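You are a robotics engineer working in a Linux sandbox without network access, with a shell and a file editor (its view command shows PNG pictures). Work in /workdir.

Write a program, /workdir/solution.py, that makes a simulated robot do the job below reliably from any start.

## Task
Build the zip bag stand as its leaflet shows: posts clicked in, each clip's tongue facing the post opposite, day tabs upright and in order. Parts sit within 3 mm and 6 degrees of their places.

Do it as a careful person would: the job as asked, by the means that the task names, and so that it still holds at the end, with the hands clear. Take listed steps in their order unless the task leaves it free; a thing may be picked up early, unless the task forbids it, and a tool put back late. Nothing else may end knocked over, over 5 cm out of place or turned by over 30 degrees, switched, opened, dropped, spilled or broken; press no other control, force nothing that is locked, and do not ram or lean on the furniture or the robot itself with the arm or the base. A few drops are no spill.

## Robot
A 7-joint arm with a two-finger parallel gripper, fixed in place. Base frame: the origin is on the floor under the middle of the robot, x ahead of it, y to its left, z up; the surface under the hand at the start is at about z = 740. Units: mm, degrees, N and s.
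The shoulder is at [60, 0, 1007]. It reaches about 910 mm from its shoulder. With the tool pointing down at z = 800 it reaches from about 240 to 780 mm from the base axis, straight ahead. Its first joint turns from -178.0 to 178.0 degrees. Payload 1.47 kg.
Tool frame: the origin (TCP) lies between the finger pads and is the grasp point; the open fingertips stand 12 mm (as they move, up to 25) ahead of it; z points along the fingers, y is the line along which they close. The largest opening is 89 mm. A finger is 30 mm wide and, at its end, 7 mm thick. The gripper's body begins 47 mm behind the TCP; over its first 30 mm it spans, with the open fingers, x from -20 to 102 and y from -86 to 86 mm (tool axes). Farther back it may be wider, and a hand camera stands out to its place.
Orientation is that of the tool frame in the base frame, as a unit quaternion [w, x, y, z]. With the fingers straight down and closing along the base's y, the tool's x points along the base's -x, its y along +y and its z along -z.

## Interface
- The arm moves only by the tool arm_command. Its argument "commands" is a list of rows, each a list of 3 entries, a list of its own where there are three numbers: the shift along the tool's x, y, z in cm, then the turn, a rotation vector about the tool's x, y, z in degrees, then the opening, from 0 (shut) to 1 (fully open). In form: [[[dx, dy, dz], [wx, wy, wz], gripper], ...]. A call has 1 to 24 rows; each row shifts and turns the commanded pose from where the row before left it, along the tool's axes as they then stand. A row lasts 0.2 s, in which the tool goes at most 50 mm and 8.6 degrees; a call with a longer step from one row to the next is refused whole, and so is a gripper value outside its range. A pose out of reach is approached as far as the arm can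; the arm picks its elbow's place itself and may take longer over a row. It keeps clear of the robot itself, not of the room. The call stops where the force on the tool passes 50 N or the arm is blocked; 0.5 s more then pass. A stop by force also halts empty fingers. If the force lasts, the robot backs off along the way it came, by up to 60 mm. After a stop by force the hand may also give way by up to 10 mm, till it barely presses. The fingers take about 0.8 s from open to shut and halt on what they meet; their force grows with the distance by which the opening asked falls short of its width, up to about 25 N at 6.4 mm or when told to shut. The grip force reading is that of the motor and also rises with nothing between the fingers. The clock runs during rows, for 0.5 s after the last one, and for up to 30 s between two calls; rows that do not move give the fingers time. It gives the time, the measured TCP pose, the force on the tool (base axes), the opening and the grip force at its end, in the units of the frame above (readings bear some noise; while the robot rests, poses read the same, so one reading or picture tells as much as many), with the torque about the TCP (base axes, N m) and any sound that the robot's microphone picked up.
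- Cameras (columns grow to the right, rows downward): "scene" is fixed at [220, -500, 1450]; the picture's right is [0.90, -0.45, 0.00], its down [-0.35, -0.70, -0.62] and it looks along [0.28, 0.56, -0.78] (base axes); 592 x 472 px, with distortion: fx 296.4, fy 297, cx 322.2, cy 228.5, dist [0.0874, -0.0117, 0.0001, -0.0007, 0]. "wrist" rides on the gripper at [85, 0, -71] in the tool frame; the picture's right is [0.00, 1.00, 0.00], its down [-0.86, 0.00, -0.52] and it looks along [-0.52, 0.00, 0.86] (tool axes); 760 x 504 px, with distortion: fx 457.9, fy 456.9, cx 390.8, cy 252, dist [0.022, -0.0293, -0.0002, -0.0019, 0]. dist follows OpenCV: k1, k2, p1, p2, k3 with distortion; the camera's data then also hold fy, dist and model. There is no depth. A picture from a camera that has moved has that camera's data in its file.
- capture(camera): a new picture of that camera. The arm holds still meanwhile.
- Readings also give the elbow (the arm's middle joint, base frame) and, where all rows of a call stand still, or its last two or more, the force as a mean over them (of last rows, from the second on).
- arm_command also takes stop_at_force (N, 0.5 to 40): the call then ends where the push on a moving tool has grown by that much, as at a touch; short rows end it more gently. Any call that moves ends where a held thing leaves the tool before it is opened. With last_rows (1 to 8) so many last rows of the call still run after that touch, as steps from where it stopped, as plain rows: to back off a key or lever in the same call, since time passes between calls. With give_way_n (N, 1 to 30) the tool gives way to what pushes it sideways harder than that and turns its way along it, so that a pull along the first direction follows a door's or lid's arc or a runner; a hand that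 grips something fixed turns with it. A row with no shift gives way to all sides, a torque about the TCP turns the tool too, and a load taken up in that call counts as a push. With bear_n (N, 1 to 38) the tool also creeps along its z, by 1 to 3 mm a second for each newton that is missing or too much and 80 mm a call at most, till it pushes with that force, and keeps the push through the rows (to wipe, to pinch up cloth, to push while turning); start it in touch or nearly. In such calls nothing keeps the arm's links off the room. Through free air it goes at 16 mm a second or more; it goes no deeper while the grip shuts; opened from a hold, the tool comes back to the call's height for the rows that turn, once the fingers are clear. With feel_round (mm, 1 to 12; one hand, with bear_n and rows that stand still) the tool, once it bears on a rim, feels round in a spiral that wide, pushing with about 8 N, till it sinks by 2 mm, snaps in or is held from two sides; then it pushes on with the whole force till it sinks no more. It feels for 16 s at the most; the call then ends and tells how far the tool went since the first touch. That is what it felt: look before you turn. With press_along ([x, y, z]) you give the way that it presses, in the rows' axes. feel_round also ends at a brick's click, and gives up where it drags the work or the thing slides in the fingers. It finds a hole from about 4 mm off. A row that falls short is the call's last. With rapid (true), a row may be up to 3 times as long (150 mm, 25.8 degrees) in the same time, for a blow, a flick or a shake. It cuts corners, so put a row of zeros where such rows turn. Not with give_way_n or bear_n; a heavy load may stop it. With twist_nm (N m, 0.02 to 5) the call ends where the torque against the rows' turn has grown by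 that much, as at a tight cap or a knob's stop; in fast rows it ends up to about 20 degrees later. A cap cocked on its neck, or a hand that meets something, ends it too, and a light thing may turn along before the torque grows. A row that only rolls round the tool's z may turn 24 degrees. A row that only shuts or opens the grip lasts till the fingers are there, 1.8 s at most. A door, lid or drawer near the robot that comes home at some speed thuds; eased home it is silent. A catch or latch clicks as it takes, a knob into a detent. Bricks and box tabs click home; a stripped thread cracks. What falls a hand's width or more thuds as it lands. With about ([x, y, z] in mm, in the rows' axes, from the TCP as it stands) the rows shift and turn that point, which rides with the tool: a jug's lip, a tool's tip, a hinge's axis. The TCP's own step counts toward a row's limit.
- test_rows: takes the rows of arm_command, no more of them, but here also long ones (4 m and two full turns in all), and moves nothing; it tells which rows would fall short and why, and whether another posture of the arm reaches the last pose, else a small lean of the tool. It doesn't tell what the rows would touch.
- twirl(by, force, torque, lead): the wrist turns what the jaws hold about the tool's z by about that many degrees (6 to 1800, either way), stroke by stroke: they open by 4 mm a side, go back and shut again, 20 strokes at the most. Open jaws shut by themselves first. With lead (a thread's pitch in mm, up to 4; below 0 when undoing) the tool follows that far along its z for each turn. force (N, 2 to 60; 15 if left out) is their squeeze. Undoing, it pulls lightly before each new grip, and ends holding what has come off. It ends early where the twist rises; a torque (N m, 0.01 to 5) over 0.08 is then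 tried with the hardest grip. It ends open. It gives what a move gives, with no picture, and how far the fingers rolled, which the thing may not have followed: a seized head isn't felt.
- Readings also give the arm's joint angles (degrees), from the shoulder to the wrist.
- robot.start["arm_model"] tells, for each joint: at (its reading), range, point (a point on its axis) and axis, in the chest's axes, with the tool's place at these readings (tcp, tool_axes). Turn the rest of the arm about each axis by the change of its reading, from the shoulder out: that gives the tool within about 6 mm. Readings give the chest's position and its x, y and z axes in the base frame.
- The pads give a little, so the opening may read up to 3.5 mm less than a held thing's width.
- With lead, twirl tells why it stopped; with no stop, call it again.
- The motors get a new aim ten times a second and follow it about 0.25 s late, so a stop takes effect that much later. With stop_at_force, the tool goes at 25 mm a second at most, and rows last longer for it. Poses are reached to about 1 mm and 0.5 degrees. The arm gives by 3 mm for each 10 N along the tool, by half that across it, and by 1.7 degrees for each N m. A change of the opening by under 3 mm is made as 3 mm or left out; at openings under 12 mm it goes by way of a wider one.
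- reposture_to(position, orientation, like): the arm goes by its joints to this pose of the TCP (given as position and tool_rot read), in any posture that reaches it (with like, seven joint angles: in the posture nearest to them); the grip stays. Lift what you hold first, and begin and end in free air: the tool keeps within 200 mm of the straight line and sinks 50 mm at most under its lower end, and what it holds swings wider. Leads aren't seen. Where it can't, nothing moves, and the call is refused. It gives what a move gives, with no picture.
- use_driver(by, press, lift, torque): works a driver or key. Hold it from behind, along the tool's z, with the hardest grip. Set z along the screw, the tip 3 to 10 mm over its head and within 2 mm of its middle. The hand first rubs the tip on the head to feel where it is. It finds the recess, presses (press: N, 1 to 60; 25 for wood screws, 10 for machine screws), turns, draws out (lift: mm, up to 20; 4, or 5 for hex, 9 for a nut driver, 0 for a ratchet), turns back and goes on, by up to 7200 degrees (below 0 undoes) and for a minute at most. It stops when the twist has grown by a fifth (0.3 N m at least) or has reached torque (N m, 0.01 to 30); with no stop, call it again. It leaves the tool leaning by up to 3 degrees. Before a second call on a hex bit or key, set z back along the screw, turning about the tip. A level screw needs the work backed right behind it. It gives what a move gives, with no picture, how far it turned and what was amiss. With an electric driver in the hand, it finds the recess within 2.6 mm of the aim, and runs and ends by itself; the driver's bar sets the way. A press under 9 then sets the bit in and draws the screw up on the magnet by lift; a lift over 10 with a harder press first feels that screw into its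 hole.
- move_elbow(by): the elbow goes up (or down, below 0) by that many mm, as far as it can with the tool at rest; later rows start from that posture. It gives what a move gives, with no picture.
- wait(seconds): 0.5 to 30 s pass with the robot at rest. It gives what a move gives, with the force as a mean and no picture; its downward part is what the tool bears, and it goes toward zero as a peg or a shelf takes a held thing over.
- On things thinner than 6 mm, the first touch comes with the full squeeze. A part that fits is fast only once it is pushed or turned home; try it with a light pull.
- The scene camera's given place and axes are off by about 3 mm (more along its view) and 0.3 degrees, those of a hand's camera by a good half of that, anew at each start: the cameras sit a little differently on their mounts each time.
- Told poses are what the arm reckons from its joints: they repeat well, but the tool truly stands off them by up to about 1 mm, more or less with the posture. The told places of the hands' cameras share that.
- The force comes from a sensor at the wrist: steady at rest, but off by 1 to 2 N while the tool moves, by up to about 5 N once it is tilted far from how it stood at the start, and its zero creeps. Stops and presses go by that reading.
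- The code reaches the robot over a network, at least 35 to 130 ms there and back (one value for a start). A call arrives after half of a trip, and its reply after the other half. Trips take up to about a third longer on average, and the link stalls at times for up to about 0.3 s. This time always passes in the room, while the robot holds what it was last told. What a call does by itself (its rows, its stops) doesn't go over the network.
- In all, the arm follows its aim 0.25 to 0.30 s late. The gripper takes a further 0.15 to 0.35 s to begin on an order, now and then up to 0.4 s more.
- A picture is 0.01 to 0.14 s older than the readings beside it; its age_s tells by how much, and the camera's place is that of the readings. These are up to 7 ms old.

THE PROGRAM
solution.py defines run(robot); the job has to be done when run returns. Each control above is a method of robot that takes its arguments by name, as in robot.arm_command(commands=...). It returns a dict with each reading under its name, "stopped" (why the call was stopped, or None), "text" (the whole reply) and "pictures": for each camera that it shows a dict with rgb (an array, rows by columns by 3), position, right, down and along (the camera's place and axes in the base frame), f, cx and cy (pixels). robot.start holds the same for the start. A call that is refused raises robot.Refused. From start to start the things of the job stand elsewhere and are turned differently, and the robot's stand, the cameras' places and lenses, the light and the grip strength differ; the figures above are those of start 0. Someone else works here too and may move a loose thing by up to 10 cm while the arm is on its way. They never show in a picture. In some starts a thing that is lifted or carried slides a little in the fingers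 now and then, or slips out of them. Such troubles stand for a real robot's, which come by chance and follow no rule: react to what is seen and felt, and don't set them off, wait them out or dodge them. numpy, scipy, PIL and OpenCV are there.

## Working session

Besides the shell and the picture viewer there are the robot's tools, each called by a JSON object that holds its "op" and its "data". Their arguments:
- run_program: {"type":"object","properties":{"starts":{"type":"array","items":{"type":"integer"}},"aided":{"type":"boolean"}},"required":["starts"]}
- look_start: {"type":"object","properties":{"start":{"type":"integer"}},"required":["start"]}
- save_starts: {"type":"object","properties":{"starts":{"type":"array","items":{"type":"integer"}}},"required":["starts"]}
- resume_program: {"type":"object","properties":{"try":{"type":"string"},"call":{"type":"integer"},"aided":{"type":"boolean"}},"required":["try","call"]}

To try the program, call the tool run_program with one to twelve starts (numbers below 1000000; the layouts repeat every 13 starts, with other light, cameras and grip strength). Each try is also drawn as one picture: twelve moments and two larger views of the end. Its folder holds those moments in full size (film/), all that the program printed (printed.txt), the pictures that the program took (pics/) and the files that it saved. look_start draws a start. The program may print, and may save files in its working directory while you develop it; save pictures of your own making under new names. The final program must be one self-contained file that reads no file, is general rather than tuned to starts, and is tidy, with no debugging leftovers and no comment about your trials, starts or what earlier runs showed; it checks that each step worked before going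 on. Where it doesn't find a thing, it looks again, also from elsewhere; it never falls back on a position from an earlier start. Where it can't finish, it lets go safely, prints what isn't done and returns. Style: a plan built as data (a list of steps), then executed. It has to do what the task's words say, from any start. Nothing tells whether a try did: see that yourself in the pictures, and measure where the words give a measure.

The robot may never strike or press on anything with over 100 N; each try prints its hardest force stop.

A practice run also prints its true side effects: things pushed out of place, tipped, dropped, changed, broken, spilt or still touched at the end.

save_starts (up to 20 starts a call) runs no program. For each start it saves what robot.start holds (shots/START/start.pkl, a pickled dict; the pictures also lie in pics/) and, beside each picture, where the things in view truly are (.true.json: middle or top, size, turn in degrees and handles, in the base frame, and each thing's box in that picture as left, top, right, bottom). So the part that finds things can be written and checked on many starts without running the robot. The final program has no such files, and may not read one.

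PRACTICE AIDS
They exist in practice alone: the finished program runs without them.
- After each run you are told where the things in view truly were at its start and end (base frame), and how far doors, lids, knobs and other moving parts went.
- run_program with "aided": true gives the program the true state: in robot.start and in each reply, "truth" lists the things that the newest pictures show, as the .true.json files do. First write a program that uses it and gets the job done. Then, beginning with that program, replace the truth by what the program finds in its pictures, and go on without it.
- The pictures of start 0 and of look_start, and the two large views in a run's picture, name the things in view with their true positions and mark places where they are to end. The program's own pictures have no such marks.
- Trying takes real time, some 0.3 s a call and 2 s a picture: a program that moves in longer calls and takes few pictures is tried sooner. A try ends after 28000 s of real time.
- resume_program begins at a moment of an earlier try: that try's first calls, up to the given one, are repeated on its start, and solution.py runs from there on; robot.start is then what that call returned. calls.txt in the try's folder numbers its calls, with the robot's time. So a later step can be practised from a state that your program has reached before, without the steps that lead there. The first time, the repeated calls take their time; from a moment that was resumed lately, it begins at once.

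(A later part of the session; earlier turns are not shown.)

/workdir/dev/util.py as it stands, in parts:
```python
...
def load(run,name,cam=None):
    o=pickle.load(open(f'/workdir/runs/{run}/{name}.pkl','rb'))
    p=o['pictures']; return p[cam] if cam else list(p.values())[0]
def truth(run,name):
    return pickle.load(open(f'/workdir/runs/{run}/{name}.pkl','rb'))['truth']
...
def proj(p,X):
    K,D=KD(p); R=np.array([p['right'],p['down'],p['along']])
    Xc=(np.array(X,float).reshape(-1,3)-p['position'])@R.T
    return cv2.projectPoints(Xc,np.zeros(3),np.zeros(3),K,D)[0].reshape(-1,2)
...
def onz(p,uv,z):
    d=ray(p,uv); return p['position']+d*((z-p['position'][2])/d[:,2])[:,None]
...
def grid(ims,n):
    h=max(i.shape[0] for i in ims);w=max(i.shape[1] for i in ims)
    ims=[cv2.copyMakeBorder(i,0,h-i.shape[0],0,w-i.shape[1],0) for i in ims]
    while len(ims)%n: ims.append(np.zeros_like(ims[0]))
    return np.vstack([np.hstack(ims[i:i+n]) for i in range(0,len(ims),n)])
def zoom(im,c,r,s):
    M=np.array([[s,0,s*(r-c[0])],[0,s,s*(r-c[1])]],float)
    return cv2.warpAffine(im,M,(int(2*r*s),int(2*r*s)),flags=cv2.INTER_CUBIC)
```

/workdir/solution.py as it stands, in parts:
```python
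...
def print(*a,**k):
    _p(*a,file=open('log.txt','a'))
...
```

{"op": "run_program", "data": {"starts": [1,2,3,4,5,6,7,8,9,10,11,12], "aided": true}}

```text
start 1: the program ran to its end; ended at 66 s after 65 calls; force stops 0; side effects: none; picture: runs/005_start1/film.png
truly, at the start (base frame, mm): grey rail middle [721.0, -43.0, 747.0], turned -89.0 degrees; grey rail middle [775.0, -50.0, 747.0], turned -90.0 degrees; green bag clip middle [749.0, -286.0, 753.0], turned -45.0 degrees; green bag clip middle [663.0, -352.0, 753.0], turned -98.0 degrees; green bag clip middle [565.0, -270.0, 753.0], turned -177.0 degrees; green bag clip middle [672.0, -261.0, 753.0], turned -24.0 degrees; green bag clip middle [542.0, -343.0, 753.0], turned 155.0 degrees; yellow day tab middle [725.0, 192.0, 769.0], turned -92.0 degrees; red day tab middle [763.0, 190.0, 769.0], turned -92.0 degrees; blue day tab middle [687.0, 193.0, 769.0], turned -92.0 degrees; white post middle [470.0, 284.0, 749.0], turned -77.0 degrees; white post middle [674.0, 271.0, 749.0], turned 62.0 degrees; white post middle [829.0, 283.0, 749.0], turned 7.0 degrees; white post middle [396.0, 33.0, 749.0], turned 132.0 degrees; white post middle [357.0, 205.0, 749.0], turned -114.0 degrees; white post middle [570.0, 297.0, 805.0], turned -59.0 degrees
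truly, at the end (base frame, mm): grey rail middle [721.0, -43.0, 747.0], turned -89.0 degrees; grey rail middle [775.0, -50.0, 747.0], turned -90.0 degrees; green bag clip middle [749.0, -286.0, 753.0], turned -45.0 degrees; green bag clip middle [663.0, -352.0, 753.0], turned -98.0 degrees; green bag clip middle [449.0, -370.0, 753.0], turned -61.0 degrees; green bag clip middle [565.0, -270.0, 753.0], turned -177.0 degrees; green bag clip middle [672.0, -261.0, 753.0], turned -24.0 degrees; green bag clip middle [542.0, -343.0, 753.0], turned 155.0 degrees; yellow day tab middle [725.0, 192.0, 769.0], turned -92.0 degrees; red day tab middle [763.0, 190.0, 769.0], turned -92.0 degrees; blue day tab middle [687.0, 193.0, 769.0], turned -92.0 degrees; white post middle [470.0, 284.0, 749.0], turned -77.0 degrees; white post middle [674.0, 271.0, 749.0], turned 62.0 degrees; white post middle [829.0, 283.0, 749.0], turned 7.0 degrees; white post middle [396.0, 33.0, 749.0], turned 132.0 degrees; white post middle [357.0, 205.0, 749.0], turned -114.0 degrees

start 2: the program ran to its end; ended at 66 s after 65 calls; force stops 0; side effects: none; picture: runs/005_start2/film.png
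truly, at the start (base frame, mm): grey rail middle [720.0, -252.0, 747.0], turned -85.0 degrees; grey rail middle [775.0, -250.0, 747.0], turned -90.0 degrees; green bag clip middle [517.0, -569.0, 753.0], turned 101.0 degrees; green bag clip middle [517.0, -510.0, 753.0], turned 69.0 degrees; green bag clip middle [609.0, -581.0, 753.0], turned -68.0 degrees; green bag clip middle [589.0, -503.0, 753.0], turned -90.0 degrees; green bag clip middle [465.0, -449.0, 753.0], turned 99.0 degrees; green bag clip middle [378.0, -547.0, 753.0], turned 83.0 degrees; yellow day tab middle [735.0, -5.0, 769.0], turned -90.0 degrees; red day tab middle [773.0, -5.0, 769.0], turned -90.0 degrees; blue day tab middle [697.0, -5.0, 769.0], turned -90.0 degrees; white post middle [636.0, 89.0, 749.0], turned 49.0 degrees; white post middle [376.0, -20.0, 749.0], turned -130.0 degrees; white post middle [842.0, 32.0, 749.0], turned -17.0 degrees; white post middle [376.0, -230.0, 749.0], turned -129.0 degrees; white post middle [713.0, 65.0, 749.0], turned -126.0 degrees
truly, at the end (base frame, mm): grey rail middle [720.0, -252.0, 747.0], turned -85.0 degrees; grey rail middle [775.0, -250.0, 747.0], turned -90.0 degrees; green bag clip middle [517.0, -569.0, 753.0], turned 101.0 degrees; green bag clip middle [517.0, -510.0, 753.0], turned 69.0 degrees; green bag clip middle [609.0, -581.0, 753.0], turned -68.0 degrees; green bag clip middle [589.0, -503.0, 753.0], turned -90.0 degrees; green bag clip middle [465.0, -449.0, 753.0], turned 99.0 degrees; green bag clip middle [378.0, -547.0, 753.0], turned 83.0 degrees; yellow day tab middle [735.0, -5.0, 769.0], turned -90.0 degrees; red day tab middle [773.0, -5.0, 769.0], turned -90.0 degrees; blue day tab middle [697.0, -5.0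, 769.0], turned -90.0 degrees; white post middle [636.0, 89.0, 749.0], turned 49.0 degrees; white post middle [376.0, -20.0, 749.0], turned -130.0 degrees; white post middle [842.0, 32.0, 749.0], turned -17.0 degrees; white post middle [376.0, -230.0, 749.0], turned -129.0 degrees; white post middle [713.0, 65.0, 749.0], turned -126.0 degrees

start 3: the program ran to its end; ended at 63 s after 65 calls; force stops 0; side effects: none; picture: runs/005_start3/film.png
truly, at the start (base frame, mm): grey rail middle [719.0, -257.0, 747.0], turned -87.0 degrees; grey rail middle [787.0, -281.0, 747.0], turned -92.0 degrees; green bag clip middle [534.0, -490.0, 753.0], turned -80.0 degrees; green bag clip middle [327.0, -423.0, 753.0], turned 160.0 degrees; green bag clip middle [403.0, -216.0, 753.0], turned 99.0 degrees; green bag clip middle [661.0, -479.0, 753.0], turned 34.0 degrees; green bag clip middle [438.0, -161.0, 753.0], turned 130.0 degrees; green bag clip middle [481.0, -560.0, 753.0], turned -18.0 degrees; yellow day tab middle [735.0, -5.0, 769.0], turned -90.0 degrees; red day tab middle [773.0, -5.0, 769.0], turned -90.0 degrees; blue day tab middle [697.0, -5.0, 769.0], turned -90.0 degrees; white post middle [651.0, -62.0, 805.0], turned -101.0 degrees; white post middle [776.0, 89.0, 749.0], turned 81.0 degrees; white post middle [347.0, -18.0, 749.0], turned -121.0 degrees; white post middle [530.0, 95.0, 750.0], turned 57.0 degrees; white post middle [753.0, -78.0, 749.0], turned -104.0 degrees
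truly, at the end (base frame, mm): grey rail middle [719.0, -257.0, 747.0], turned -87.0 degrees; grey rail middle [787.0, -281.0, 747.0], turned -92.0 degrees; green bag clip middle [534.0, -490.0, 753.0], turned -80.0 degrees; green bag clip middle [327.0, -423.0, 753.0], turned 160.0 degrees; green bag clip middle [403.0, -216.0, 753.0], turned 99.0 degrees; green bag clip middle [661.0, -479.0, 753.0], turned 34.0 degrees; green bag clip middle [438.0, -161.0, 753.0], turned 130.0 degrees; green bag clip middle [481.0, -560.0, 753.0], turned -18.0 degrees; yellow day tab middle [735.0, -5.0, 769.0], turned -90.0 degrees; red day tab middle [773.0, -5.0, 769.0], turned -90.0 degrees; blue day tab middle [697.0, -5.0, 769.0], turned -90.0 degrees; white post middle [651.0, -62.0, 805.0], turned -101.0 degrees; white post middle [776.0, 89.0, 749.0], turned 81.0 degrees; white post middle [347.0, -18.0, 749.0], turned -121.0 degrees; white post middle [530.0, 95.0, 750.0], turned 57.0 degrees; white post middle [753.0, -78.0, 749.0], turned -104.0 degrees

start 4: the program ran to its end; ended at 63 s after 65 calls; force stops 0; side effects: none; picture: runs/005_start4/film.png
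truly, at the start (base frame, mm): grey rail middle [703.0, -163.0, 747.0], turned -91.0 degrees; grey rail middle [771.0, -155.0, 747.0], turned -92.0 degrees; green bag clip middle [492.0, -463.0, 753.0], turned 156.0 degrees; green bag clip middle [572.0, -459.0, 753.0], turned -143.0 degrees; green bag clip middle [655.0, -381.0, 753.0], turned -129.0 degrees; green bag clip middle [461.0, -287.0, 753.0], turned -81.0 degrees; green bag clip middle [582.0, -376.0, 753.0], turned 77.0 degrees; green bag clip middle [734.0, -398.0, 753.0], turned -156.0 degrees; yellow day tab middle [735.0, 95.0, 769.0], turned -90.0 degrees; red day tab middle [773.0, 95.0, 769.0], turned -90.0 degrees; blue day tab middle [697.0, 95.0, 769.0], turned -90.0 degrees; white post middle [817.0, 176.0, 749.0], turned -86.0 degrees; white post middle [439.0, 108.0, 749.0], turned -56.0 degrees; white post middle [740.0, 21.0, 749.0], turned -92.0 degrees; white post middle [883.0, 50.0, 749.0], turned -119.0 degrees; white post middle [605.0, 185.0, 749.0], turned 72.0 degrees
truly, at the end (base frame, mm): grey rail middle [703.0, -163.0, 747.0], turned -91.0 degrees; grey rail middle [771.0, -155.0, 747.0], turned -92.0 degrees; green bag clip middle [492.0, -463.0, 753.0], turned 156.0 degrees; green bag clip middle [572.0, -459.0, 753.0], turned -143.0 degrees; green bag clip middle [655.0, -381.0, 753.0], turned -129.0 degrees; green bag clip middle [461.0, -287.0, 753.0], turned -81.0 degrees; green bag clip middle [582.0, -376.0, 753.0], turned 77.0 degrees; green bag clip middle [734.0, -398.0, 753.0], turned -156.0 degrees; red day tab middle [773.0, 95.0, 769.0], turned -90.0 degrees; blue day tab middle [697.0, 95.0, 769.0], turned -90.0 degrees; white post middle [817.0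, 176.0, 749.0], turned -86.0 degrees; white post middle [439.0, 108.0, 749.0], turned -56.0 degrees; white post middle [740.0, 21.0, 749.0], turned -92.0 degrees; white post middle [883.0, 50.0, 749.0], turned -119.0 degrees; white post middle [605.0, 185.0, 749.0], turned 72.0 degrees; white post middle [451.0, -21.0, 749.0], turned 138.0 degrees

start 5: the program ran to its end; ended at 63 s after 65 calls; force stops 0; side effects: none; picture: runs/005_start5/film.png
truly, at the start (base frame, mm): grey rail middle [721.0, -257.0, 747.0], turned -84.0 degrees; grey rail middle [775.0, -250.0, 747.0], turned -90.0 degrees; green bag clip middle [712.0, -423.0, 753.0], turned 174.0 degrees; green bag clip middle [621.0, -538.0, 753.0], turned 108.0 degrees; green bag clip middle [466.0, -289.0, 753.0], turned -143.0 degrees; green bag clip middle [771.0, -460.0, 753.0], turned -96.0 degrees; green bag clip middle [460.0, -385.0, 753.0], turned 167.0 degrees; green bag clip middle [505.0, -555.0, 753.0], turned -178.0 degrees; yellow day tab middle [735.0, 38.0, 769.0], turned -114.0 degrees; red day tab middle [770.0, 23.0, 769.0], turned -114.0 degrees; blue day tab middle [700.0, 54.0, 769.0], turned -114.0 degrees; white post middle [457.0, -205.0, 749.0], turned 30.0 degrees; white post middle [367.0, 33.0, 749.0], turned -19.0 degrees; white post middle [473.0, -30.0, 749.0], turned 44.0 degrees; white post middle [438.0, -81.0, 749.0], turned 47.0 degrees; white post middle [757.0, -64.0, 749.0], turned -110.0 degrees
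truly, at the end (base frame, mm): grey rail middle [721.0, -257.0, 747.0], turned -84.0 degrees; grey rail middle [775.0, -250.0, 747.0], turned -90.0 degrees; green bag clip middle [712.0, -423.0, 753.0], turned 174.0 degrees; green bag clip middle [621.0, -538.0, 753.0], turned 108.0 degrees; green bag clip middle [466.0, -289.0, 753.0], turned -143.0 degrees; green bag clip middle [771.0, -460.0, 753.0], turned -96.0 degrees; green bag clip middle [460.0, -385.0, 753.0], turned 167.0 degrees; green bag clip middle [505.0, -555.0, 753.0], turned -178.0 degrees; yellow day tab middle [735.0, 38.0, 769.0], turned -114.0 degrees; red day tab middle [770.0, 23.0, 769.0], turned -114.0 degrees; blue day tab middle [700.0, 54.0, 769.0], turned -114.0 degrees; white post middle [457.0, -205.0, 749.0], turned 30.0 degrees; white post middle [367.0, 33.0, 749.0], turned -19.0 degrees; white post middle [473.0, -30.0, 749.0], turned 44.0 degrees; white post middle [438.0, -81.0, 749.0], turned 47.0 degrees; white post middle [757.0, -64.0, 749.0], turned -110.0 degrees

start 6: the program ran to its end; ended at 66 s after 65 calls; force stops 0; side effects: none; picture: runs/005_start6/film.png
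truly, at the start (base frame, mm): grey rail middle [715.0, -157.0, 747.0], turned -89.0 degrees; grey rail middle [774.0, -199.0, 747.0], turned -86.0 degrees; green bag clip middle [372.0, -373.0, 753.0], turned 8.0 degrees; green bag clip middle [600.0, -454.0, 753.0], turned 8.0 degrees; green bag clip middle [458.0, -231.0, 753.0], turned -55.0 degrees; green bag clip middle [391.0, -439.0, 753.0], turned 64.0 degrees; green bag clip middle [561.0, -380.0, 753.0], turned 81.0 degrees; green bag clip middle [459.0, -295.0, 753.0], turned -50.0 degrees; yellow day tab middle [735.0, 95.0, 769.0], turned -90.0 degrees; red day tab middle [773.0, 95.0, 769.0], turned -90.0 degrees; blue day tab middle [697.0, 95.0, 769.0], turned -90.0 degrees; white post middle [899.0, 120.0, 749.0], turned 162.0 degrees; white post middle [729.0, 187.0, 749.0], turned -129.0 degrees; white post middle [497.0, 146.0, 749.0], turned -3.0 degrees; white post middle [539.0, 212.0, 749.0], turned -115.0 degrees; white post middle [392.0, 86.0, 749.0], turned -173.0 degrees
truly, at the end (base frame, mm): grey rail middle [715.0, -157.0, 747.0], turned -89.0 degrees; grey rail middle [774.0, -199.0, 747.0], turned -86.0 degrees; green bag clip middle [372.0, -373.0, 753.0], turned 8.0 degrees; green bag clip middle [600.0, -454.0, 753.0], turned 8.0 degrees; green bag clip middle [458.0, -231.0, 753.0], turned -55.0 degrees; green bag clip middle [391.0, -439.0, 753.0], turned 64.0 degrees; green bag clip middle [561.0, -380.0, 753.0], turned 81.0 degrees; green bag clip middle [459.0, -295.0, 753.0], turned -50.0 degrees; red day tab middle [773.0, 95.0, 769.0], turned -90.0 degrees; blue day tab middle [697.0, 95.0, 769.0], turned -90.0 degrees; white post middle [899.0, 120.0, 749.0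], turned 162.0 degrees; white post middle [497.0, 146.0, 749.0], turned -3.0 degrees; white post middle [539.0, 212.0, 749.0], turned -115.0 degrees; white post middle [392.0, 86.0, 749.0], turned -173.0 degrees; white post middle [747.0, 19.0, 749.0], turned -106.0 degrees; bamboo stand base middle [593.0, -150.0, 759.0], turned -90.0 degrees

start 7: the program ran to its end; ended at 65 s after 65 calls; force stops 0; side effects: none; picture: runs/005_start7/film.png
truly, at the start (base frame, mm): grey rail middle [715.0, -77.0, 747.0], turned -89.0 degrees; grey rail middle [770.0, -38.0, 747.0], turned -92.0 degrees; green bag clip middle [366.0, -98.0, 753.0], turned 116.0 degrees; green bag clip middle [439.0, -132.0, 753.0], turned 65.0 degrees; green bag clip middle [606.0, -326.0, 753.0], turned 52.0 degrees; green bag clip middle [456.0, -364.0, 753.0], turned -18.0 degrees; green bag clip middle [674.0, -367.0, 753.0], turned 68.0 degrees; green bag clip middle [730.0, -254.0, 753.0], turned -5.0 degrees; yellow day tab middle [735.0, 195.0, 769.0], turned -90.0 degrees; red day tab middle [773.0, 195.0, 769.0], turned -90.0 degrees; blue day tab middle [697.0, 195.0, 769.0], turned -90.0 degrees; white post middle [412.0, 226.0, 749.0], turned -3.0 degrees; white post middle [400.0, 67.0, 749.0], turned -99.0 degrees; white post middle [719.0, 285.0, 749.0], turned -95.0 degrees; white post middle [565.0, 292.0, 749.0], turned -110.0 degrees; white post middle [703.0, 117.0, 805.0], turned 63.0 degrees
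truly, at the end (base frame, mm): grey rail middle [715.0, -77.0, 747.0], turned -89.0 degrees; grey rail middle [770.0, -38.0, 747.0], turned -92.0 degrees; green bag clip middle [366.0, -98.0, 753.0], turned 116.0 degrees; green bag clip middle [439.0, -132.0, 753.0], turned 65.0 degrees; green bag clip middle [606.0, -326.0, 753.0], turned 52.0 degrees; green bag clip middle [456.0, -364.0, 753.0], turned -18.0 degrees; green bag clip middle [674.0, -367.0, 753.0], turned 68.0 degrees; green bag clip middle [730.0, -254.0, 753.0], turned -5.0 degrees; yellow day tab middle [735.0, 195.0, 769.0], turned -90.0 degrees; red day tab middle [773.0, 195.0, 769.0], turned -90.0 degrees; blue day tab middle [697.0, 195.0, 769.0], turned -90.0 degrees; white post middle [412.0, 226.0, 749.0], turned -3.0 degrees; white post middle [400.0, 67.0, 749.0], turned -99.0 degrees; white post middle [719.0, 285.0, 749.0], turned -95.0 degrees; white post middle [565.0, 292.0, 749.0], turned -110.0 degrees; white post middle [703.0, 117.0, 805.0], turned 63.0 degrees

start 8: the program ran to its end; ended at 60 s after 65 calls; force stops 0; side effects: none; picture: runs/005_start8/film.png
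truly, at the start (base frame, mm): grey rail middle [721.0, -131.0, 747.0], turned -87.0 degrees; grey rail middle [773.0, -122.0, 747.0], turned -90.0 degrees; green bag clip middle [376.0, -119.0, 753.0], turned 16.0 degrees; green bag clip middle [450.0, -254.0, 753.0], turned 116.0 degrees; green bag clip middle [400.0, -434.0, 753.0], turned 55.0 degrees; green bag clip middle [550.0, -411.0, 753.0], turned 166.0 degrees; green bag clip middle [470.0, -489.0, 753.0], turned -142.0 degrees; green bag clip middle [686.0, -368.0, 753.0], turned 29.0 degrees; yellow day tab middle [742.0, 87.0, 769.0], turned -90.0 degrees; red day tab middle [780.0, 87.0, 769.0], turned -90.0 degrees; blue day tab middle [704.0, 87.0, 769.0], turned -90.0 degrees; white post middle [732.0, 162.0, 749.0], turned -149.0 degrees; white post middle [667.0, 182.0, 749.0], turned 39.0 degrees; white post middle [600.0, 202.0, 750.0], turned 51.0 degrees; white post middle [451.0, -143.0, 749.0], turned 163.0 degrees; white post middle [329.0, -1.0, 749.0], turned 31.0 degrees
truly, at the end (base frame, mm): grey rail middle [721.0, -131.0, 747.0], turned -87.0 degrees; grey rail middle [773.0, -122.0, 747.0], turned -90.0 degrees; green bag clip middle [376.0, -119.0, 753.0], turned 16.0 degrees; green bag clip middle [450.0, -254.0, 753.0], turned 116.0 degrees; green bag clip middle [400.0, -434.0, 753.0], turned 55.0 degrees; green bag clip middle [550.0, -411.0, 753.0], turned 166.0 degrees; green bag clip middle [470.0, -489.0, 753.0], turned -142.0 degrees; green bag clip middle [686.0, -368.0, 753.0], turned 29.0 degrees; yellow day tab middle [742.0, 87.0, 769.0], turned -90.0 degrees; red day tab middle [780.0, 87.0, 769.0], turned -90.0 degrees; blue day tab middle [704.0, 87.0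, 769.0], turned -90.0 degrees; white post middle [732.0, 162.0, 749.0], turned -149.0 degrees; white post middle [667.0, 182.0, 749.0], turned 39.0 degrees; white post middle [600.0, 202.0, 750.0], turned 51.0 degrees; white post middle [451.0, -143.0, 749.0], turned 163.0 degrees; white post middle [329.0, -1.0, 749.0], turned 31.0 degrees

start 9: the program ran to its end; ended at 65 s after 65 calls; force stops 0; side effects: none; picture: runs/005_start9/film.png
truly, at the start (base frame, mm): grey rail middle [720.0, -150.0, 747.0], turned -90.0 degrees; grey rail middle [788.0, -123.0, 747.0], turned -90.0 degrees; green bag clip middle [426.0, -319.0, 753.0], turned -23.0 degrees; green bag clip middle [417.0, -244.0, 753.0], turned 165.0 degrees; green bag clip middle [609.0, -418.0, 753.0], turned 96.0 degrees; green bag clip middle [692.0, -473.0, 753.0], turned 113.0 degrees; green bag clip middle [774.0, -389.0, 753.0], turned 164.0 degrees; green bag clip middle [451.0, -482.0, 753.0], turned -85.0 degrees; yellow day tab middle [735.0, 95.0, 769.0], turned -90.0 degrees; red day tab middle [773.0, 95.0, 769.0], turned -90.0 degrees; blue day tab middle [697.0, 95.0, 769.0], turned -90.0 degrees; white post middle [387.0, 44.0, 749.0], turned 7.0 degrees; white post middle [424.0, 86.0, 749.0], turned -9.0 degrees; white post middle [407.0, -151.0, 749.0], turned 118.0 degrees; white post middle [654.0, 177.0, 751.0], turned -155.0 degrees; white post middle [527.0, 183.0, 750.0], turned -105.0 degrees
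truly, at the end (base frame, mm): grey rail middle [720.0, -150.0, 747.0], turned -90.0 degrees; grey rail middle [788.0, -123.0, 747.0], turned -90.0 degrees; green bag clip middle [426.0, -319.0, 753.0], turned -23.0 degrees; green bag clip middle [417.0, -244.0, 753.0], turned 165.0 degrees; green bag clip middle [609.0, -418.0, 753.0], turned 96.0 degrees; green bag clip middle [692.0, -473.0, 753.0], turned 113.0 degrees; green bag clip middle [774.0, -389.0, 753.0], turned 164.0 degrees; green bag clip middle [451.0, -482.0, 753.0], turned -85.0 degrees; yellow day tab middle [735.0, 95.0, 769.0], turned -90.0 degrees; red day tab middle [773.0, 95.0, 769.0], turned -90.0 degrees; blue day tab middle [697.0, 95.0, 769.0], turned -90.0 degrees; white post middle [387.0, 44.0, 749.0], turned 7.0 degrees; white post middle [424.0, 86.0, 749.0], turned -9.0 degrees; white post middle [407.0, -151.0, 749.0], turned 118.0 degrees; white post middle [654.0, 177.0, 751.0], turned -155.0 degrees; white post middle [527.0, 183.0, 750.0], turned -105.0 degrees

start 10: the program ran to its end; ended at 62 s after 65 calls; force stops 0; side effects: none; picture: runs/005_start10/film.png
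truly, at the start (base frame, mm): grey rail middle [707.0, -150.0, 747.0], turned -90.0 degrees; grey rail middle [756.0, -158.0, 747.0], turned -89.0 degrees; green bag clip middle [477.0, -172.0, 753.0], turned 179.0 degrees; green bag clip middle [731.0, -474.0, 753.0], turned -133.0 degrees; green bag clip middle [638.0, -404.0, 753.0], turned -48.0 degrees; green bag clip middle [579.0, -479.0, 753.0], turned 166.0 degrees; green bag clip middle [480.0, -471.0, 753.0], turned 32.0 degrees; green bag clip middle [429.0, -268.0, 753.0], turned 49.0 degrees; yellow day tab middle [718.0, 99.0, 769.0], turned -85.0 degrees; red day tab middle [756.0, 102.0, 769.0], turned -85.0 degrees; blue day tab middle [680.0, 95.0, 769.0], turned -85.0 degrees; white post middle [553.0, 201.0, 751.0], turned -180.0 degrees; white post middle [422.0, 15.0, 749.0], turned -79.0 degrees; white post middle [836.0, 101.0, 749.0], turned 140.0 degrees; white post middle [496.0, 142.0, 753.0], turned -13.0 degrees; white post middle [816.0, 208.0, 749.0], turned 79.0 degrees
truly, at the end (base frame, mm): grey rail middle [707.0, -150.0, 747.0], turned -90.0 degrees; grey rail middle [756.0, -158.0, 747.0], turned -89.0 degrees; green bag clip middle [477.0, -172.0, 753.0], turned 179.0 degrees; green bag clip middle [731.0, -474.0, 753.0], turned -133.0 degrees; green bag clip middle [638.0, -404.0, 753.0], turned -48.0 degrees; green bag clip middle [579.0, -479.0, 753.0], turned 166.0 degrees; green bag clip middle [480.0, -471.0, 753.0], turned 32.0 degrees; green bag clip middle [429.0, -268.0, 753.0], turned 49.0 degrees; yellow day tab middle [718.0, 99.0, 769.0], turned -85.0 degrees; red day tab middle [756.0, 102.0, 769.0], turned -85.0 degrees; blue day tab middle [680.0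, 95.0, 769.0], turned -85.0 degrees; white post middle [553.0, 201.0, 751.0], turned -180.0 degrees; white post middle [422.0, 15.0, 749.0], turned -79.0 degrees; white post middle [836.0, 101.0, 749.0], turned 140.0 degrees; white post middle [496.0, 142.0, 753.0], turned -13.0 degrees; white post middle [816.0, 208.0, 749.0], turned 79.0 degrees

start 11: the program ran to its end; ended at 72 s after 65 calls; force stops 0; side effects: none; picture: runs/005_start11/film.png
truly, at the start (base frame, mm): grey rail middle [713.0, -134.0, 747.0], turned -93.0 degrees; grey rail middle [780.0, -71.0, 747.0], turned -98.0 degrees; green bag clip middle [612.0, -373.0, 753.0], turned 178.0 degrees; green bag clip middle [466.0, -157.0, 753.0], turned -111.0 degrees; green bag clip middle [489.0, -334.0, 753.0], turned 133.0 degrees; green bag clip middle [462.0, -270.0, 753.0], turned -96.0 degrees; green bag clip middle [636.0, -426.0, 753.0], turned 127.0 degrees; green bag clip middle [749.0, -337.0, 753.0], turned -16.0 degrees; yellow day tab middle [701.0, 129.0, 769.0], turned -84.0 degrees; red day tab middle [738.0, 133.0, 769.0], turned -84.0 degrees; blue day tab middle [663.0, 125.0, 769.0], turned -84.0 degrees; white post middle [599.0, 205.0, 752.0], turned -92.0 degrees; white post middle [547.0, 257.0, 749.0], turned -84.0 degrees; white post middle [789.0, 150.0, 805.0], turned -148.0 degrees; white post middle [386.0, -87.0, 749.0], turned 165.0 degrees; white post middle [865.0, 220.0, 749.0], turned -157.0 degrees
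truly, at the end (base frame, mm): grey rail middle [713.0, -134.0, 747.0], turned -93.0 degrees; grey rail middle [780.0, -71.0, 747.0], turned -98.0 degrees; green bag clip middle [612.0, -373.0, 753.0], turned 178.0 degrees; green bag clip middle [466.0, -157.0, 753.0], turned -111.0 degrees; green bag clip middle [489.0, -334.0, 753.0], turned 133.0 degrees; green bag clip middle [462.0, -270.0, 753.0], turned -96.0 degrees; green bag clip middle [636.0, -426.0, 753.0], turned 127.0 degrees; green bag clip middle [749.0, -337.0, 753.0], turned -16.0 degrees; blue day tab middle [663.0, 125.0, 769.0], turned -84.0 degrees; white post middle [599.0, 205.0, 752.0], turned -92.0 degrees; white post middle [547.0, 257.0, 749.0], turned -84.0 degrees; white post middle [789.0, 150.0, 805.0], turned -148.0 degrees; white post middle [386.0, -87.0, 749.0], turned 165.0 degrees; white post middle [865.0, 220.0, 749.0], turned -157.0 degrees; bamboo stand base middle [593.0, -100.0, 759.0], turned -90.0 degrees; grey post holder middle [559.0, 140.0, 755.0], turned -91.0 degrees

start 12: the program ran to its end; ended at 73 s after 65 calls; force stops 0; side effects: none; picture: runs/005_start12/film.png
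truly, at the start (base frame, mm): grey rail middle [706.0, -244.0, 747.0], turned 92.0 degrees; grey rail middle [758.0, -52.0, 747.0], turned -90.0 degrees; green bag clip middle [588.0, -324.0, 753.0], turned -178.0 degrees; green bag clip middle [355.0, -191.0, 753.0], turned 48.0 degrees; green bag clip middle [414.0, -44.0, 753.0], turned -166.0 degrees; green bag clip middle [538.0, -422.0, 753.0], turned -62.0 degrees; green bag clip middle [469.0, -130.0, 753.0], turned 11.0 degrees; green bag clip middle [428.0, -233.0, 753.0], turned -59.0 degrees; yellow day tab middle [785.0, 187.0, 769.0], turned -71.0 degrees; red day tab middle [821.0, 199.0, 769.0], turned -71.0 degrees; blue day tab middle [749.0, 174.0, 769.0], turned -71.0 degrees; white post middle [494.0, 303.0, 805.0], turned 159.0 degrees; white post middle [707.0, -17.0, 749.0], turned 175.0 degrees; white post middle [645.0, 291.0, 749.0], turned 22.0 degrees; white post middle [308.0, 74.0, 749.0], turned 43.0 degrees; white post middle [445.0, 62.0, 749.0], turned 150.0 degrees
truly, at the end (base frame, mm): grey rail middle [706.0, -244.0, 747.0], turned 92.0 degrees; grey rail middle [758.0, -52.0, 747.0], turned -90.0 degrees; green bag clip middle [588.0, -324.0, 753.0], turned -178.0 degrees; green bag clip middle [355.0, -191.0, 753.0], turned 48.0 degrees; green bag clip middle [414.0, -44.0, 753.0], turned -166.0 degrees; green bag clip middle [538.0, -422.0, 753.0], turned -62.0 degrees; green bag clip middle [469.0, -130.0, 753.0], turned 11.0 degrees; green bag clip middle [428.0, -233.0, 753.0], turned -59.0 degrees; yellow day tab middle [785.0, 187.0, 769.0], turned -71.0 degrees; red day tab middle [821.0, 199.0, 769.0], turned -71.0 degrees; blue day tab middle [749.0,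 174.0, 769.0], turned -71.0 degrees; white post middle [494.0, 303.0, 805.0], turned 159.0 degrees; white post middle [707.0, -17.0, 749.0], turned 175.0 degrees; white post middle [645.0, 291.0, 749.0], turned 22.0 degrees; white post middle [308.0, 74.0, 749.0], turned 43.0 degrees; white post middle [445.0, 62.0, 749.0], turned 150.0 degrees
```

```bash
cd /workdir; ls runs; grep -l "refused\|no ik" runs/*/log.txt
```

```text
002_start0
003_start0
004_start0
005_start1
005_start10
005_start11
005_start12
005_start2
005_start3
005_start4
005_start5
005_start6
005_start7
005_start8
005_start9
```

```bash
cd /workdir
cat > dev/vis.py <<'E'
import numpy as np, cv2
from scipy.spatial.transform import Rotation

def pose(position=(0, 0, 0), axes=np.eye(3)):
    T = np.eye(4)
    T[:3, :3], T[:3, 3] = axes, position
    return T

def turn(axis, degrees):
    axis = np.asarray(axis, float)
    return Rotation.from_rotvec(axis / np.linalg.norm(axis) * np.radians(degrees)).as_matrix()

def twist(v):
    return pose(v[:3], Rotation.from_rotvec(np.radians(v[3:])).as_matrix())

def apply(T, points):
    return points @ np.swapaxes(T[..., :3, :3], -1, -2) + T[..., None, :3, 3]

inv = np.linalg.inv

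def box(x, y, z):
    span = lambda s: (-s / 2, s / 2) if np.isscalar(s) else s
    return np.array([span(x), span(y), span(z)], float).T

def hidden(eye, points, boxes, shrink=0.15):
    d = points - eye
    d = np.where(np.abs(d) < 1e-9, 1e-9, d)[:, None]
    a, b = (boxes[:, 0] + shrink - eye) / d, (boxes[:, 1] - shrink - eye) / d
    near, far = np.minimum(a, b).max(2), np.maximum(a, b).min(2)
    return ((near < far) & (near < 1) & (far > 0)).any(1)

def box_edges(boxes, spacing, counts=None):
    P, D, N = [], [], []
    for i, b in enumerate(boxes):
        for k in range(3):
            u, v = (k + 1) % 3, (k + 2) % 3
            n = max(1, int(round((counts[i] if counts is not None else b[1]-b[0])[k] / spacing)))
            for su in (0, 1):
                for sv in (0, 1):
                    for s in (np.arange(n) + 0.5) / n:
                        p, nu, nv = np.zeros((3, 3))
                        p[k], p[u], p[v] = b[0, k] + s * (b[1, k] - b[0, k]), b[su, u], b[sv, v]
                        nu[u], nv[v] = 2 * su - 1, 2 * sv - 1
                        P.append(p); D.append(np.eye(3)[k]); N.append([nu, nv])
    return np.array(P), np.array(D), np.array(N)

class View:
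    def __init__(self, picture):
        self.rgb = picture["rgb"]
        u, _, vt = np.linalg.svd(np.array([picture["right"], picture["down"], picture["along"]]).T)
        self.told = pose(picture["position"], u @ vt)
        self.pose = self.told
        self.f = np.array([picture["f"], picture.get("fy", picture["f"])])
        self.c = np.array([picture["cx"], picture["cy"]])
        self.dist = np.array(picture.get("dist", np.zeros(5)), float)
        self.feat = cv2.GaussianBlur(self.rgb.astype(np.float32), (0, 0), 0.7)
    def project(self, points, T=None):
        p = apply(inv(self.pose if T is None else T), points)
        z = np.maximum(p[..., 2], 1e-3)
        x, y = p[..., 0] / z, p[..., 1] / z
        r2 = np.minimum(x * x + y * y, 2)
        k1, k2, p1, p2, k3 = self.dist
        g = 1 + r2 * (k1 + r2 * (k2 + r2 * k3))
        return np.stack([x * g + 2 * p1 * x * y + p2 * (r2 + 2 * x * x), y * g + p1 * (r2 + 2 * y * y) + 2 * p2 * x * y], -1) * self.f + self.c
    def inside(self, uv, m=3):
        h, w = self.rgb.shape[:2]
        return (uv[..., 0] > m) & (uv[..., 0] < w - 1 - m) & (uv[..., 1] > m) & (uv[..., 1] < h - 1 - m)
    def match(self, uv, normal, reach):
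        s = np.arange(-reach - 1, reach + 1.01, 0.5)
        tangent = normal[:, ::-1] * [1, -1]
        prof = 0
        for t in (-1.5, 0, 1.5):
            at = (uv[:, None] + s[None, :, None] * normal[:, None] + t * tangent[:, None]).astype(np.float32)
            prof = prof + cv2.remap(self.feat, at, None, cv2.INTER_LINEAR, borderMode=cv2.BORDER_REPLICATE) / 3
        g = np.linalg.norm(prof[:, 2:] - prof[:, :-2], axis=2)
        s = s[1:-1]
        peak = (g[:, 1:-1] >= g[:, :-2]) & (g[:, 1:-1] > g[:, 2:])
        k = np.argmax(peak * np.minimum(g[:, 1:-1], 40) * np.exp(-0.5 * (s[1:-1] / reach) ** 2 * 2), 1) + 1
        i = np.arange(len(uv))
        a, b, c = g[i, k - 1], g[i, k], g[i, k + 1]
        off = s[k] + 0.25 * np.clip((a - c) / np.minimum(a - 2 * b + c, -1e-6), -1, 1)
        return off, b * peak[i, k - 1]
E
cat > dev/measure.py <<'E'
import sys,glob,json; sys.path.insert(0,'/workdir/dev')
from vis import *
from util import load,grid,zoom
from scipy.optimize import least_squares
def loadpic(f):
    p=json.load(open(f[:-4]+'.json')); p['rgb']=cv2.imread(f)[...,::-1].copy(); return p
def runviews(run): return [View(loadpic(f)) for f in sorted(glob.glob(f'/workdir/runs/{run}/pics/*_wrist.png'))[1:]]
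FING=np.array([box(32,(43,60),(-60,13)),box(32,(-60,-43),(-60,13))])
CAMT=pose([85,0,-71],np.array([[0,1,0],[-0.8566,0,-0.5161],[-0.5161,0,0.8566]]).T)
def fit(views,model,x0,names,T0,calib=True,mount=np.zeros(6),reaches=(8,5,3,2,2),spacing=3,prior=None,extra=None,verbose=True):
    x0=np.array(x0,float); b0=model(x0); counts=b0[:,1]-b0[:,0]
    z=np.r_[np.zeros(6),mount,x0]
    def edges(x):
        P,D,N=box_edges(model(x),spacing,counts)
        if extra:
            p,d,n=extra(x); P=np.r_[P,p];D=np.r_[D,d];N=np.r_[N,n]
        return P,D,N
    P0=edges(x0)[0]; dP=np.array([edges(x0+e)[0]-P0 for e in np.eye(len(x0))]) if len(x0) else np.zeros((0,)+P0.shape)
    for reach in reaches:
        T=T0@twist(z[:6]); P,D,N=edges(z[12:]); B=model(z[12:]); M=[]
        for v in views:
            v.pose=v.told@twist(z[6:12])
            eye=apply(inv(T),v.pose[None,:3,3])[0]
            facing=np.einsum('nij,nj->ni',N,eye-P)>0
            ok=facing.any(1)&~hidden(eye,P+0.02*N.sum(1),B)
            W=apply(T,P); tool=v.pose@inv(CAMT)
            ok&=~hidden(CAMT[:3,3],apply(inv(tool),W),FING)
            uv=v.project(W); ok&=v.inside(uv,reach+2)
            idx=np.nonzero(ok)[0]
            if len(idx)<5: continue
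            t=v.project(apply(T,P[idx]+0.1*D[idx]))-uv[idx]; t/=np.linalg.norm(t,axis=1,keepdims=True); n=t[:,::-1]*[1,-1]
            off,g=v.match(uv[idx],n,reach); k=g>6
            M.append((v,idx[k],n[k],(uv[idx]+off[:,None]*n)[k],np.minimum(g[k]/25,1)))
        def res(z):
            W=apply(T0@twist(z[:6]),P0+np.tensordot(z[12:]-x0,dP,1))
            r=[((v.project(W[i],v.told@twist(z[6:12]))-q)*n).sum(1)*w for v,i,n,q,w in M]
            return np.concatenate(r+[(z[6:12]-mount)*(0.1 if calib else 100),(z[12:]-x0)*0.05,z[:6]*(0.01 if prior is None else np.array(prior))])
        s=least_squares(res,z,loss='cauchy',f_scale=max(0.3,reach/5),max_nfev=15); z=s.x
    T=T0@twist(z[:6])
    if verbose: print('pos',T[:3,3].round(2),'rot',z[3:6].round(2),'mount',z[6:12].round(2),'mad %.2f'%np.median(np.abs(s.fun)),' '.join(f'{n}={v:.2f}' for n,v in zip(names,z[12:])))
    return T,z[6:12],z[12:],M
def base_model(x):
    L,W,H,sx,sy,sh,pitch,y1,y2,tx,ty,th,y3=x
    b=[box(L,W,(0,H))]
    for i in (-1,0,1):
        for y in (y1,y2): b.append(box((i*pitch-sx/2,i*pitch+sx/2),(y-sy/2,y+sy/2),(H,sh)))
        b.append(box((i*pitch-tx/2,i*pitch+tx/2),(y3-ty/2,y3+ty/2),(H,th)))
    return np.array(b)
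BN='L W H sx sy sh pitch y1 y2 tx ty th y3'.split()
BY={0:-150,1:-50,2:-250,3:-250,4:-150,5:-250,6:-150,7:-50,8:-150,9:-150,10:-150,11:-100,12:-100}
def runname(i): return '004_start0' if i==0 else f'005_start{i}'
if __name__=='__main__':
    for i in (0,1,2,4,7):
        V=runviews(runname(i))[24:]
        T,m,x,M=fit(V,base_model,[340,160,16,33,23,38,115,55,-40,56,14,28,-68],BN,pose([593,BY[i],740],turn([0,0,1],-90)),reaches=(10,6,4,2,2))
        if i==0:
            ims=[]
            for v,idx,n,q,w in M[:4]:
                im=v.rgb[...,::-1].copy()
                for u in q: im[int(round(u[1])),int(round(u[0]))]=(0,0,255)
                ims.append(im)
            cv2.imwrite('/workdir/tmp/a.png',grid(ims,2))
E
python3 - <<'E'
import sys; sys.path.insert(0,'/workdir/dev')
from util import *
p=load('003_start0','base0')
print(onz(p,[(110,176),(168,176),(171,209),(311,176),(367,176),(367,209),(502,176),(565,176),(562,210),(491,317),(546,317),(543,350)],778).round(1))
print(onz(p,[(291,128),(385,128),(384,146)],768).round(1))
E
```

```text
[[ 546.4 -280.6  778. ]
 [ 546.3 -247.5  778. ]
 [ 565.9 -249.   778. ]
 [ 546.2 -165.6  778. ]
 [ 546.2 -133.3  778. ]
 [ 565.8 -133.7  778. ]
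 [ 546.2  -55.5  778. ]
 [ 546.2  -19.2  778. ]
 [ 566.4  -18.3  778. ]
 [ 637.6  -55.   778. ]
 [ 637.6  -19.6  778. ]
 [ 662.2  -18.7  778. ]]
[[ 520.3 -177.1  768. ]
 [ 520.2 -122.9  768. ]
 [ 530.4 -123.6  768. ]]
```

```bash
cd /workdir; sed -i 's/\[340,160,16,33,23,38,115,55,-40,56,14,28,-68\]/[340,160,16,33,23,38,115,57,-35,56,14,28,-66]/' dev/measure.py; time python3 dev/measure.py
```

```text
pos [ 592.3  -149.6   744.63] rot [-0.08  0.07 -0.02] mount [ 0.39  0.8  -2.63 -0.07 -0.01 -0.03] mad 0.21 L=341.89 W=160.87 H=13.14 sx=32.13 sy=21.95 sh=33.09 pitch=116.02 y1=60.78 y2=-36.04 tx=53.70 ty=11.86 th=25.13 y3=-68.35
pos [593.34 -49.96 743.15] rot [ 0.11 -0.07  0.25] mount [-0.05  1.64 -5.27 -0.43 -0.01 -0.4 ] mad 0.26 L=342.96 W=160.96 H=14.19 sx=32.09 sy=21.96 sh=34.34 pitch=116.19 y1=60.65 y2=-36.17 tx=53.55 ty=8.89 th=26.01 y3=-70.05
pos [ 592.58 -248.65  758.19] rot [-0.05  0.03  0.44] mount [ 1.32 -0.45  1.22 -0.2   0.2  -0.14] mad 0.27 L=337.45 W=158.60 H=-0.03 sx=31.37 sy=21.86 sh=20.02 pitch=114.60 y1=59.90 y2=-35.68 tx=52.41 ty=11.90 th=12.00 y3=-67.55
pos [ 592.5  -149.92  757.62] rot [ 0.15  0.01 -0.15] mount [-0.49 -0.72 -4.03 -0.11  0.01  0.13] mad 0.19 L=340.49 W=159.91 H=0.49 sx=31.99 sy=21.89 sh=20.23 pitch=115.63 y1=60.45 y2=-35.86 tx=53.59 ty=11.88 th=12.45 y3=-68.06
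pos [591.8  -43.46 756.06] rot [-0.13 -0.    0.42] mount [  0.27  -1.01 -11.43   0.05  -0.28  -0.2 ] mad 0.25 L=357.33 W=167.49 H=0.48 sx=33.43 sy=22.93 sh=21.42 pitch=120.90 y1=63.30 y2=-37.56 tx=55.80 ty=12.52 th=13.36 y3=-71.18
real	0m8.452s
user	0m13.955s
sys	0m0.228s
```

View /workdir/tmp/a.png

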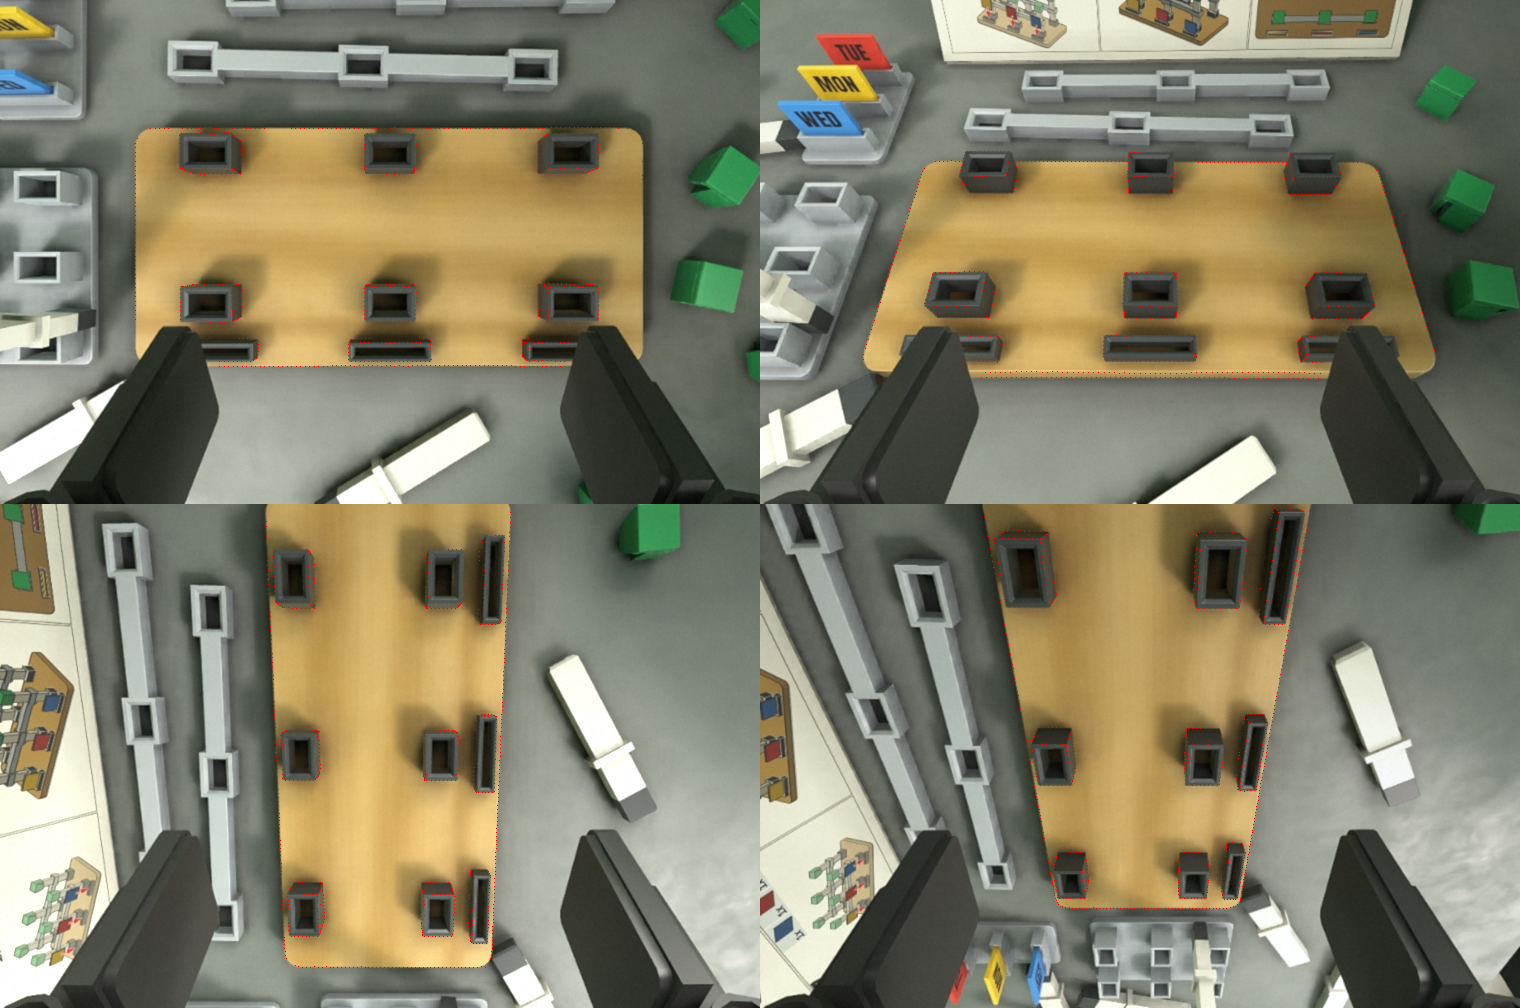

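```bash
cd /workdir; cat > dev/measure2.py <<'E'
from measure import *
BX=[340,160,18,31.8,21.8,38,115,60,-36,53.4,11.8,30,-68]
bm=lambda x:base_model(BX)
mounts={}
for i in range(13):
    V=runviews(runname(i))
    T,m,x,M=fit(V[24:]+V[:24:3],bm,[],[],pose([593,BY[i],740],turn([0,0,1],-90)),reaches=(8,4,2,2),spacing=5)
    mounts[i]=m.tolist()
json.dump(mounts,open('/workdir/dev/mounts.json','w'))
m0=np.array(mounts[0]); r='003_start0'
def post_model(x):
    w,t,L,f,c0,c1,cw,ct=x
    return np.array([box(w,t,(-L/2,-L/2+f)),box(w,t,(-L/2+f,L/2)),box(cw,ct,(-L/2+c0,-L/2+c1))])
V=[View(load(r,f'post{i}')) for i in range(4)]
fit(V,post_model,[22,12,130,20,50,56,30,18],'w t L f c0 c1 cw ct'.split(),pose([438,-158,749],turn([0,0,1],30)@turn([1,0,0],-92.3)),calib=False,mount=m0,spacing=2)
def clip_model(x):
    w,d,h,cap,bd,bw,g=x
    return np.array([box(w,d,(h-cap,h)),box(bw,(-d/2,-d/2+bd),(0,h-cap)),box(18,(-d/2+bd+g,d/2),(3,h-cap))])
V=[View(load(r,f'clip{i}')) for i in range(6)]
T,_,x,M=fit(V,clip_model,[29,27,27,4,19,29,3],'w d h cap bd bw g'.split(),pose([420,-298,740],turn([0,0,1],96)),calib=False,mount=m0,spacing=2)
from util import proj
ims=[]
for v in V:
    c=v.project(np.array([[420,-298,753.]]))[0]; im=zoom(v.rgb[...,::-1].copy(),c,80,3.2)
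    P,D,N=box_edges(clip_model(x),1); eye=apply(inv(T),v.pose[None,:3,3])[0]; ok=~hidden(eye,P+0.02*N.sum(1),clip_model(x))
    for u in (v.project(apply(T,P[ok]))-c+80)*3.2: cv2.circle(im,(int(u[0]),int(u[1])),1,(0,0,255),-1)
    ims.append(im)
cv2.imwrite('/workdir/tmp/a.png',grid(ims,3))
def rail_model(x):
    pitch,rx,ry,h,bw,b0,b1=x
    return np.array([box((i*pitch-rx/2,i*pitch+rx/2),ry,(0,h)) for i in (-1,0,1)]+[box((rx/2,pitch-rx/2),bw,(b0,b1)),box((-pitch+rx/2,-rx/2),bw,(b0,b1))])
V=runviews(runname(0))[24:]+[View(load('002_start0',n)) for n in ('leaf3','leaf4','base0','base1')]
fit(V,rail_model,[115,34,24,14,16,1,13],'pitch rx ry h bw b0 b1'.split(),pose([718,-132,740],turn([0,0,1],-91)),calib=False,mount=m0,reaches=(4,3,2,2),prior=[.01,.01,10,.01,.01,.01])
E
cd dev; time python3 measure2.py
```

```text
pos [ 592.37 -149.56  739.7 ] rot [-0.15  0.07 -0.05] mount [ 0.62  1.61 -0.48  0.09 -0.04 -0.01] mad 0.27 
pos [593.8  -50.76 739.59] rot [-0.04  0.02  0.03] mount [-0.5   1.15 -3.06 -0.52  0.07 -0.16] mad 0.34 
pos [ 591.95 -249.27  740.25] rot [-0.08  0.07  0.04] mount [ 2.37  0.36 -0.9  -0.06  0.01  0.24] mad 0.36 
pos [ 593.07 -249.64  739.43] rot [ 0.06 -0.08  0.09] mount [ 0.91 -1.06  0.95 -0.28 -0.1  -0.03] mad 0.38 
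pos [ 592.64 -149.92  739.88] rot [-0.04 -0.01  0.01] mount [-0.48 -0.34 -3.09 -0.04  0.01 -0.03] mad 0.30 
pos [ 593.2  -250.92  738.93] rot [-0.04 -0.11  0.01] mount [ 0.34 -1.34  3.45 -0.09 -0.09  0.21] mad 0.32 
pos [ 593.6  -150.05  739.88] rot [ 0.03 -0.03 -0.03] mount [-1.   -0.28 -0.05 -0.09 -0.04 -0.1 ] mad 0.29 
pos [592.37 -48.52 738.95] rot [-0.3  -0.    0.04] mount [ 0.87 -0.32  3.45  0.18 -0.38  0.16] mad 0.33 
pos [ 593.19 -149.98  739.37] rot [-0.09 -0.04 -0.  ] mount [ 2.74  0.68 -0.81 -0.07 -0.26  0.23] mad 0.27 
pos [ 591.68 -147.79  740.8 ] rot [-0.14  0.14  0.38] mount [ 0.45  2.09 -3.6   0.13  0.14  0.01] mad 0.35 
pos [ 591.73 -149.94  741.13] rot [ 0.    0.05 -0.06] mount [-0.65  0.16 -1.46  0.06  0.22 -0.4 ] mad 0.29 
pos [ 591.93 -100.82  740.06] rot [-0.19  0.09 -0.04] mount [-1.05  2.47  1.66 -0.07 -0.23 -0.18] mad 0.35 
pos [ 593.3  -100.84  740.93] rot [ 1.15  0.01 -0.05] mount [-0.62  1.87 -2.22 -0.09  0.06  0.04] mad 0.29 
pos [ 437.4  -156.94  749.28] rot [ 4.7  -0.28 -0.5 ] mount [ 0.62  1.61 -0.48  0.09 -0.06 -0.01] mad 0.19 w=22.04 t=11.58 L=127.58 f=16.77 c0=48.51 c1=51.03 cw=29.07 ct=6.36
pos [ 420.25 -297.61  740.56] rot [-0.41 -0.07  0.19] mount [ 0.62  1.61 -0.48  0.09 -0.01 -0.01] mad 0.23 w=28.71 d=26.53 h=26.95 cap=0.01 bd=26.52 bw=28.79 g=1.98
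pos [ 717.36 -131.84  740.77] rot [ 0.74  0.16 -0.32] mount [ 0.62  1.61 -0.48  0.08 -0.03 -0.01] mad 0.23 pitch=114.91 rx=33.55 ry=23.51 h=13.49 bw=13.91 b0=0.46 b1=13.20
real	0m15.094s
user	0m23.877s
sys	0m0.291s
```

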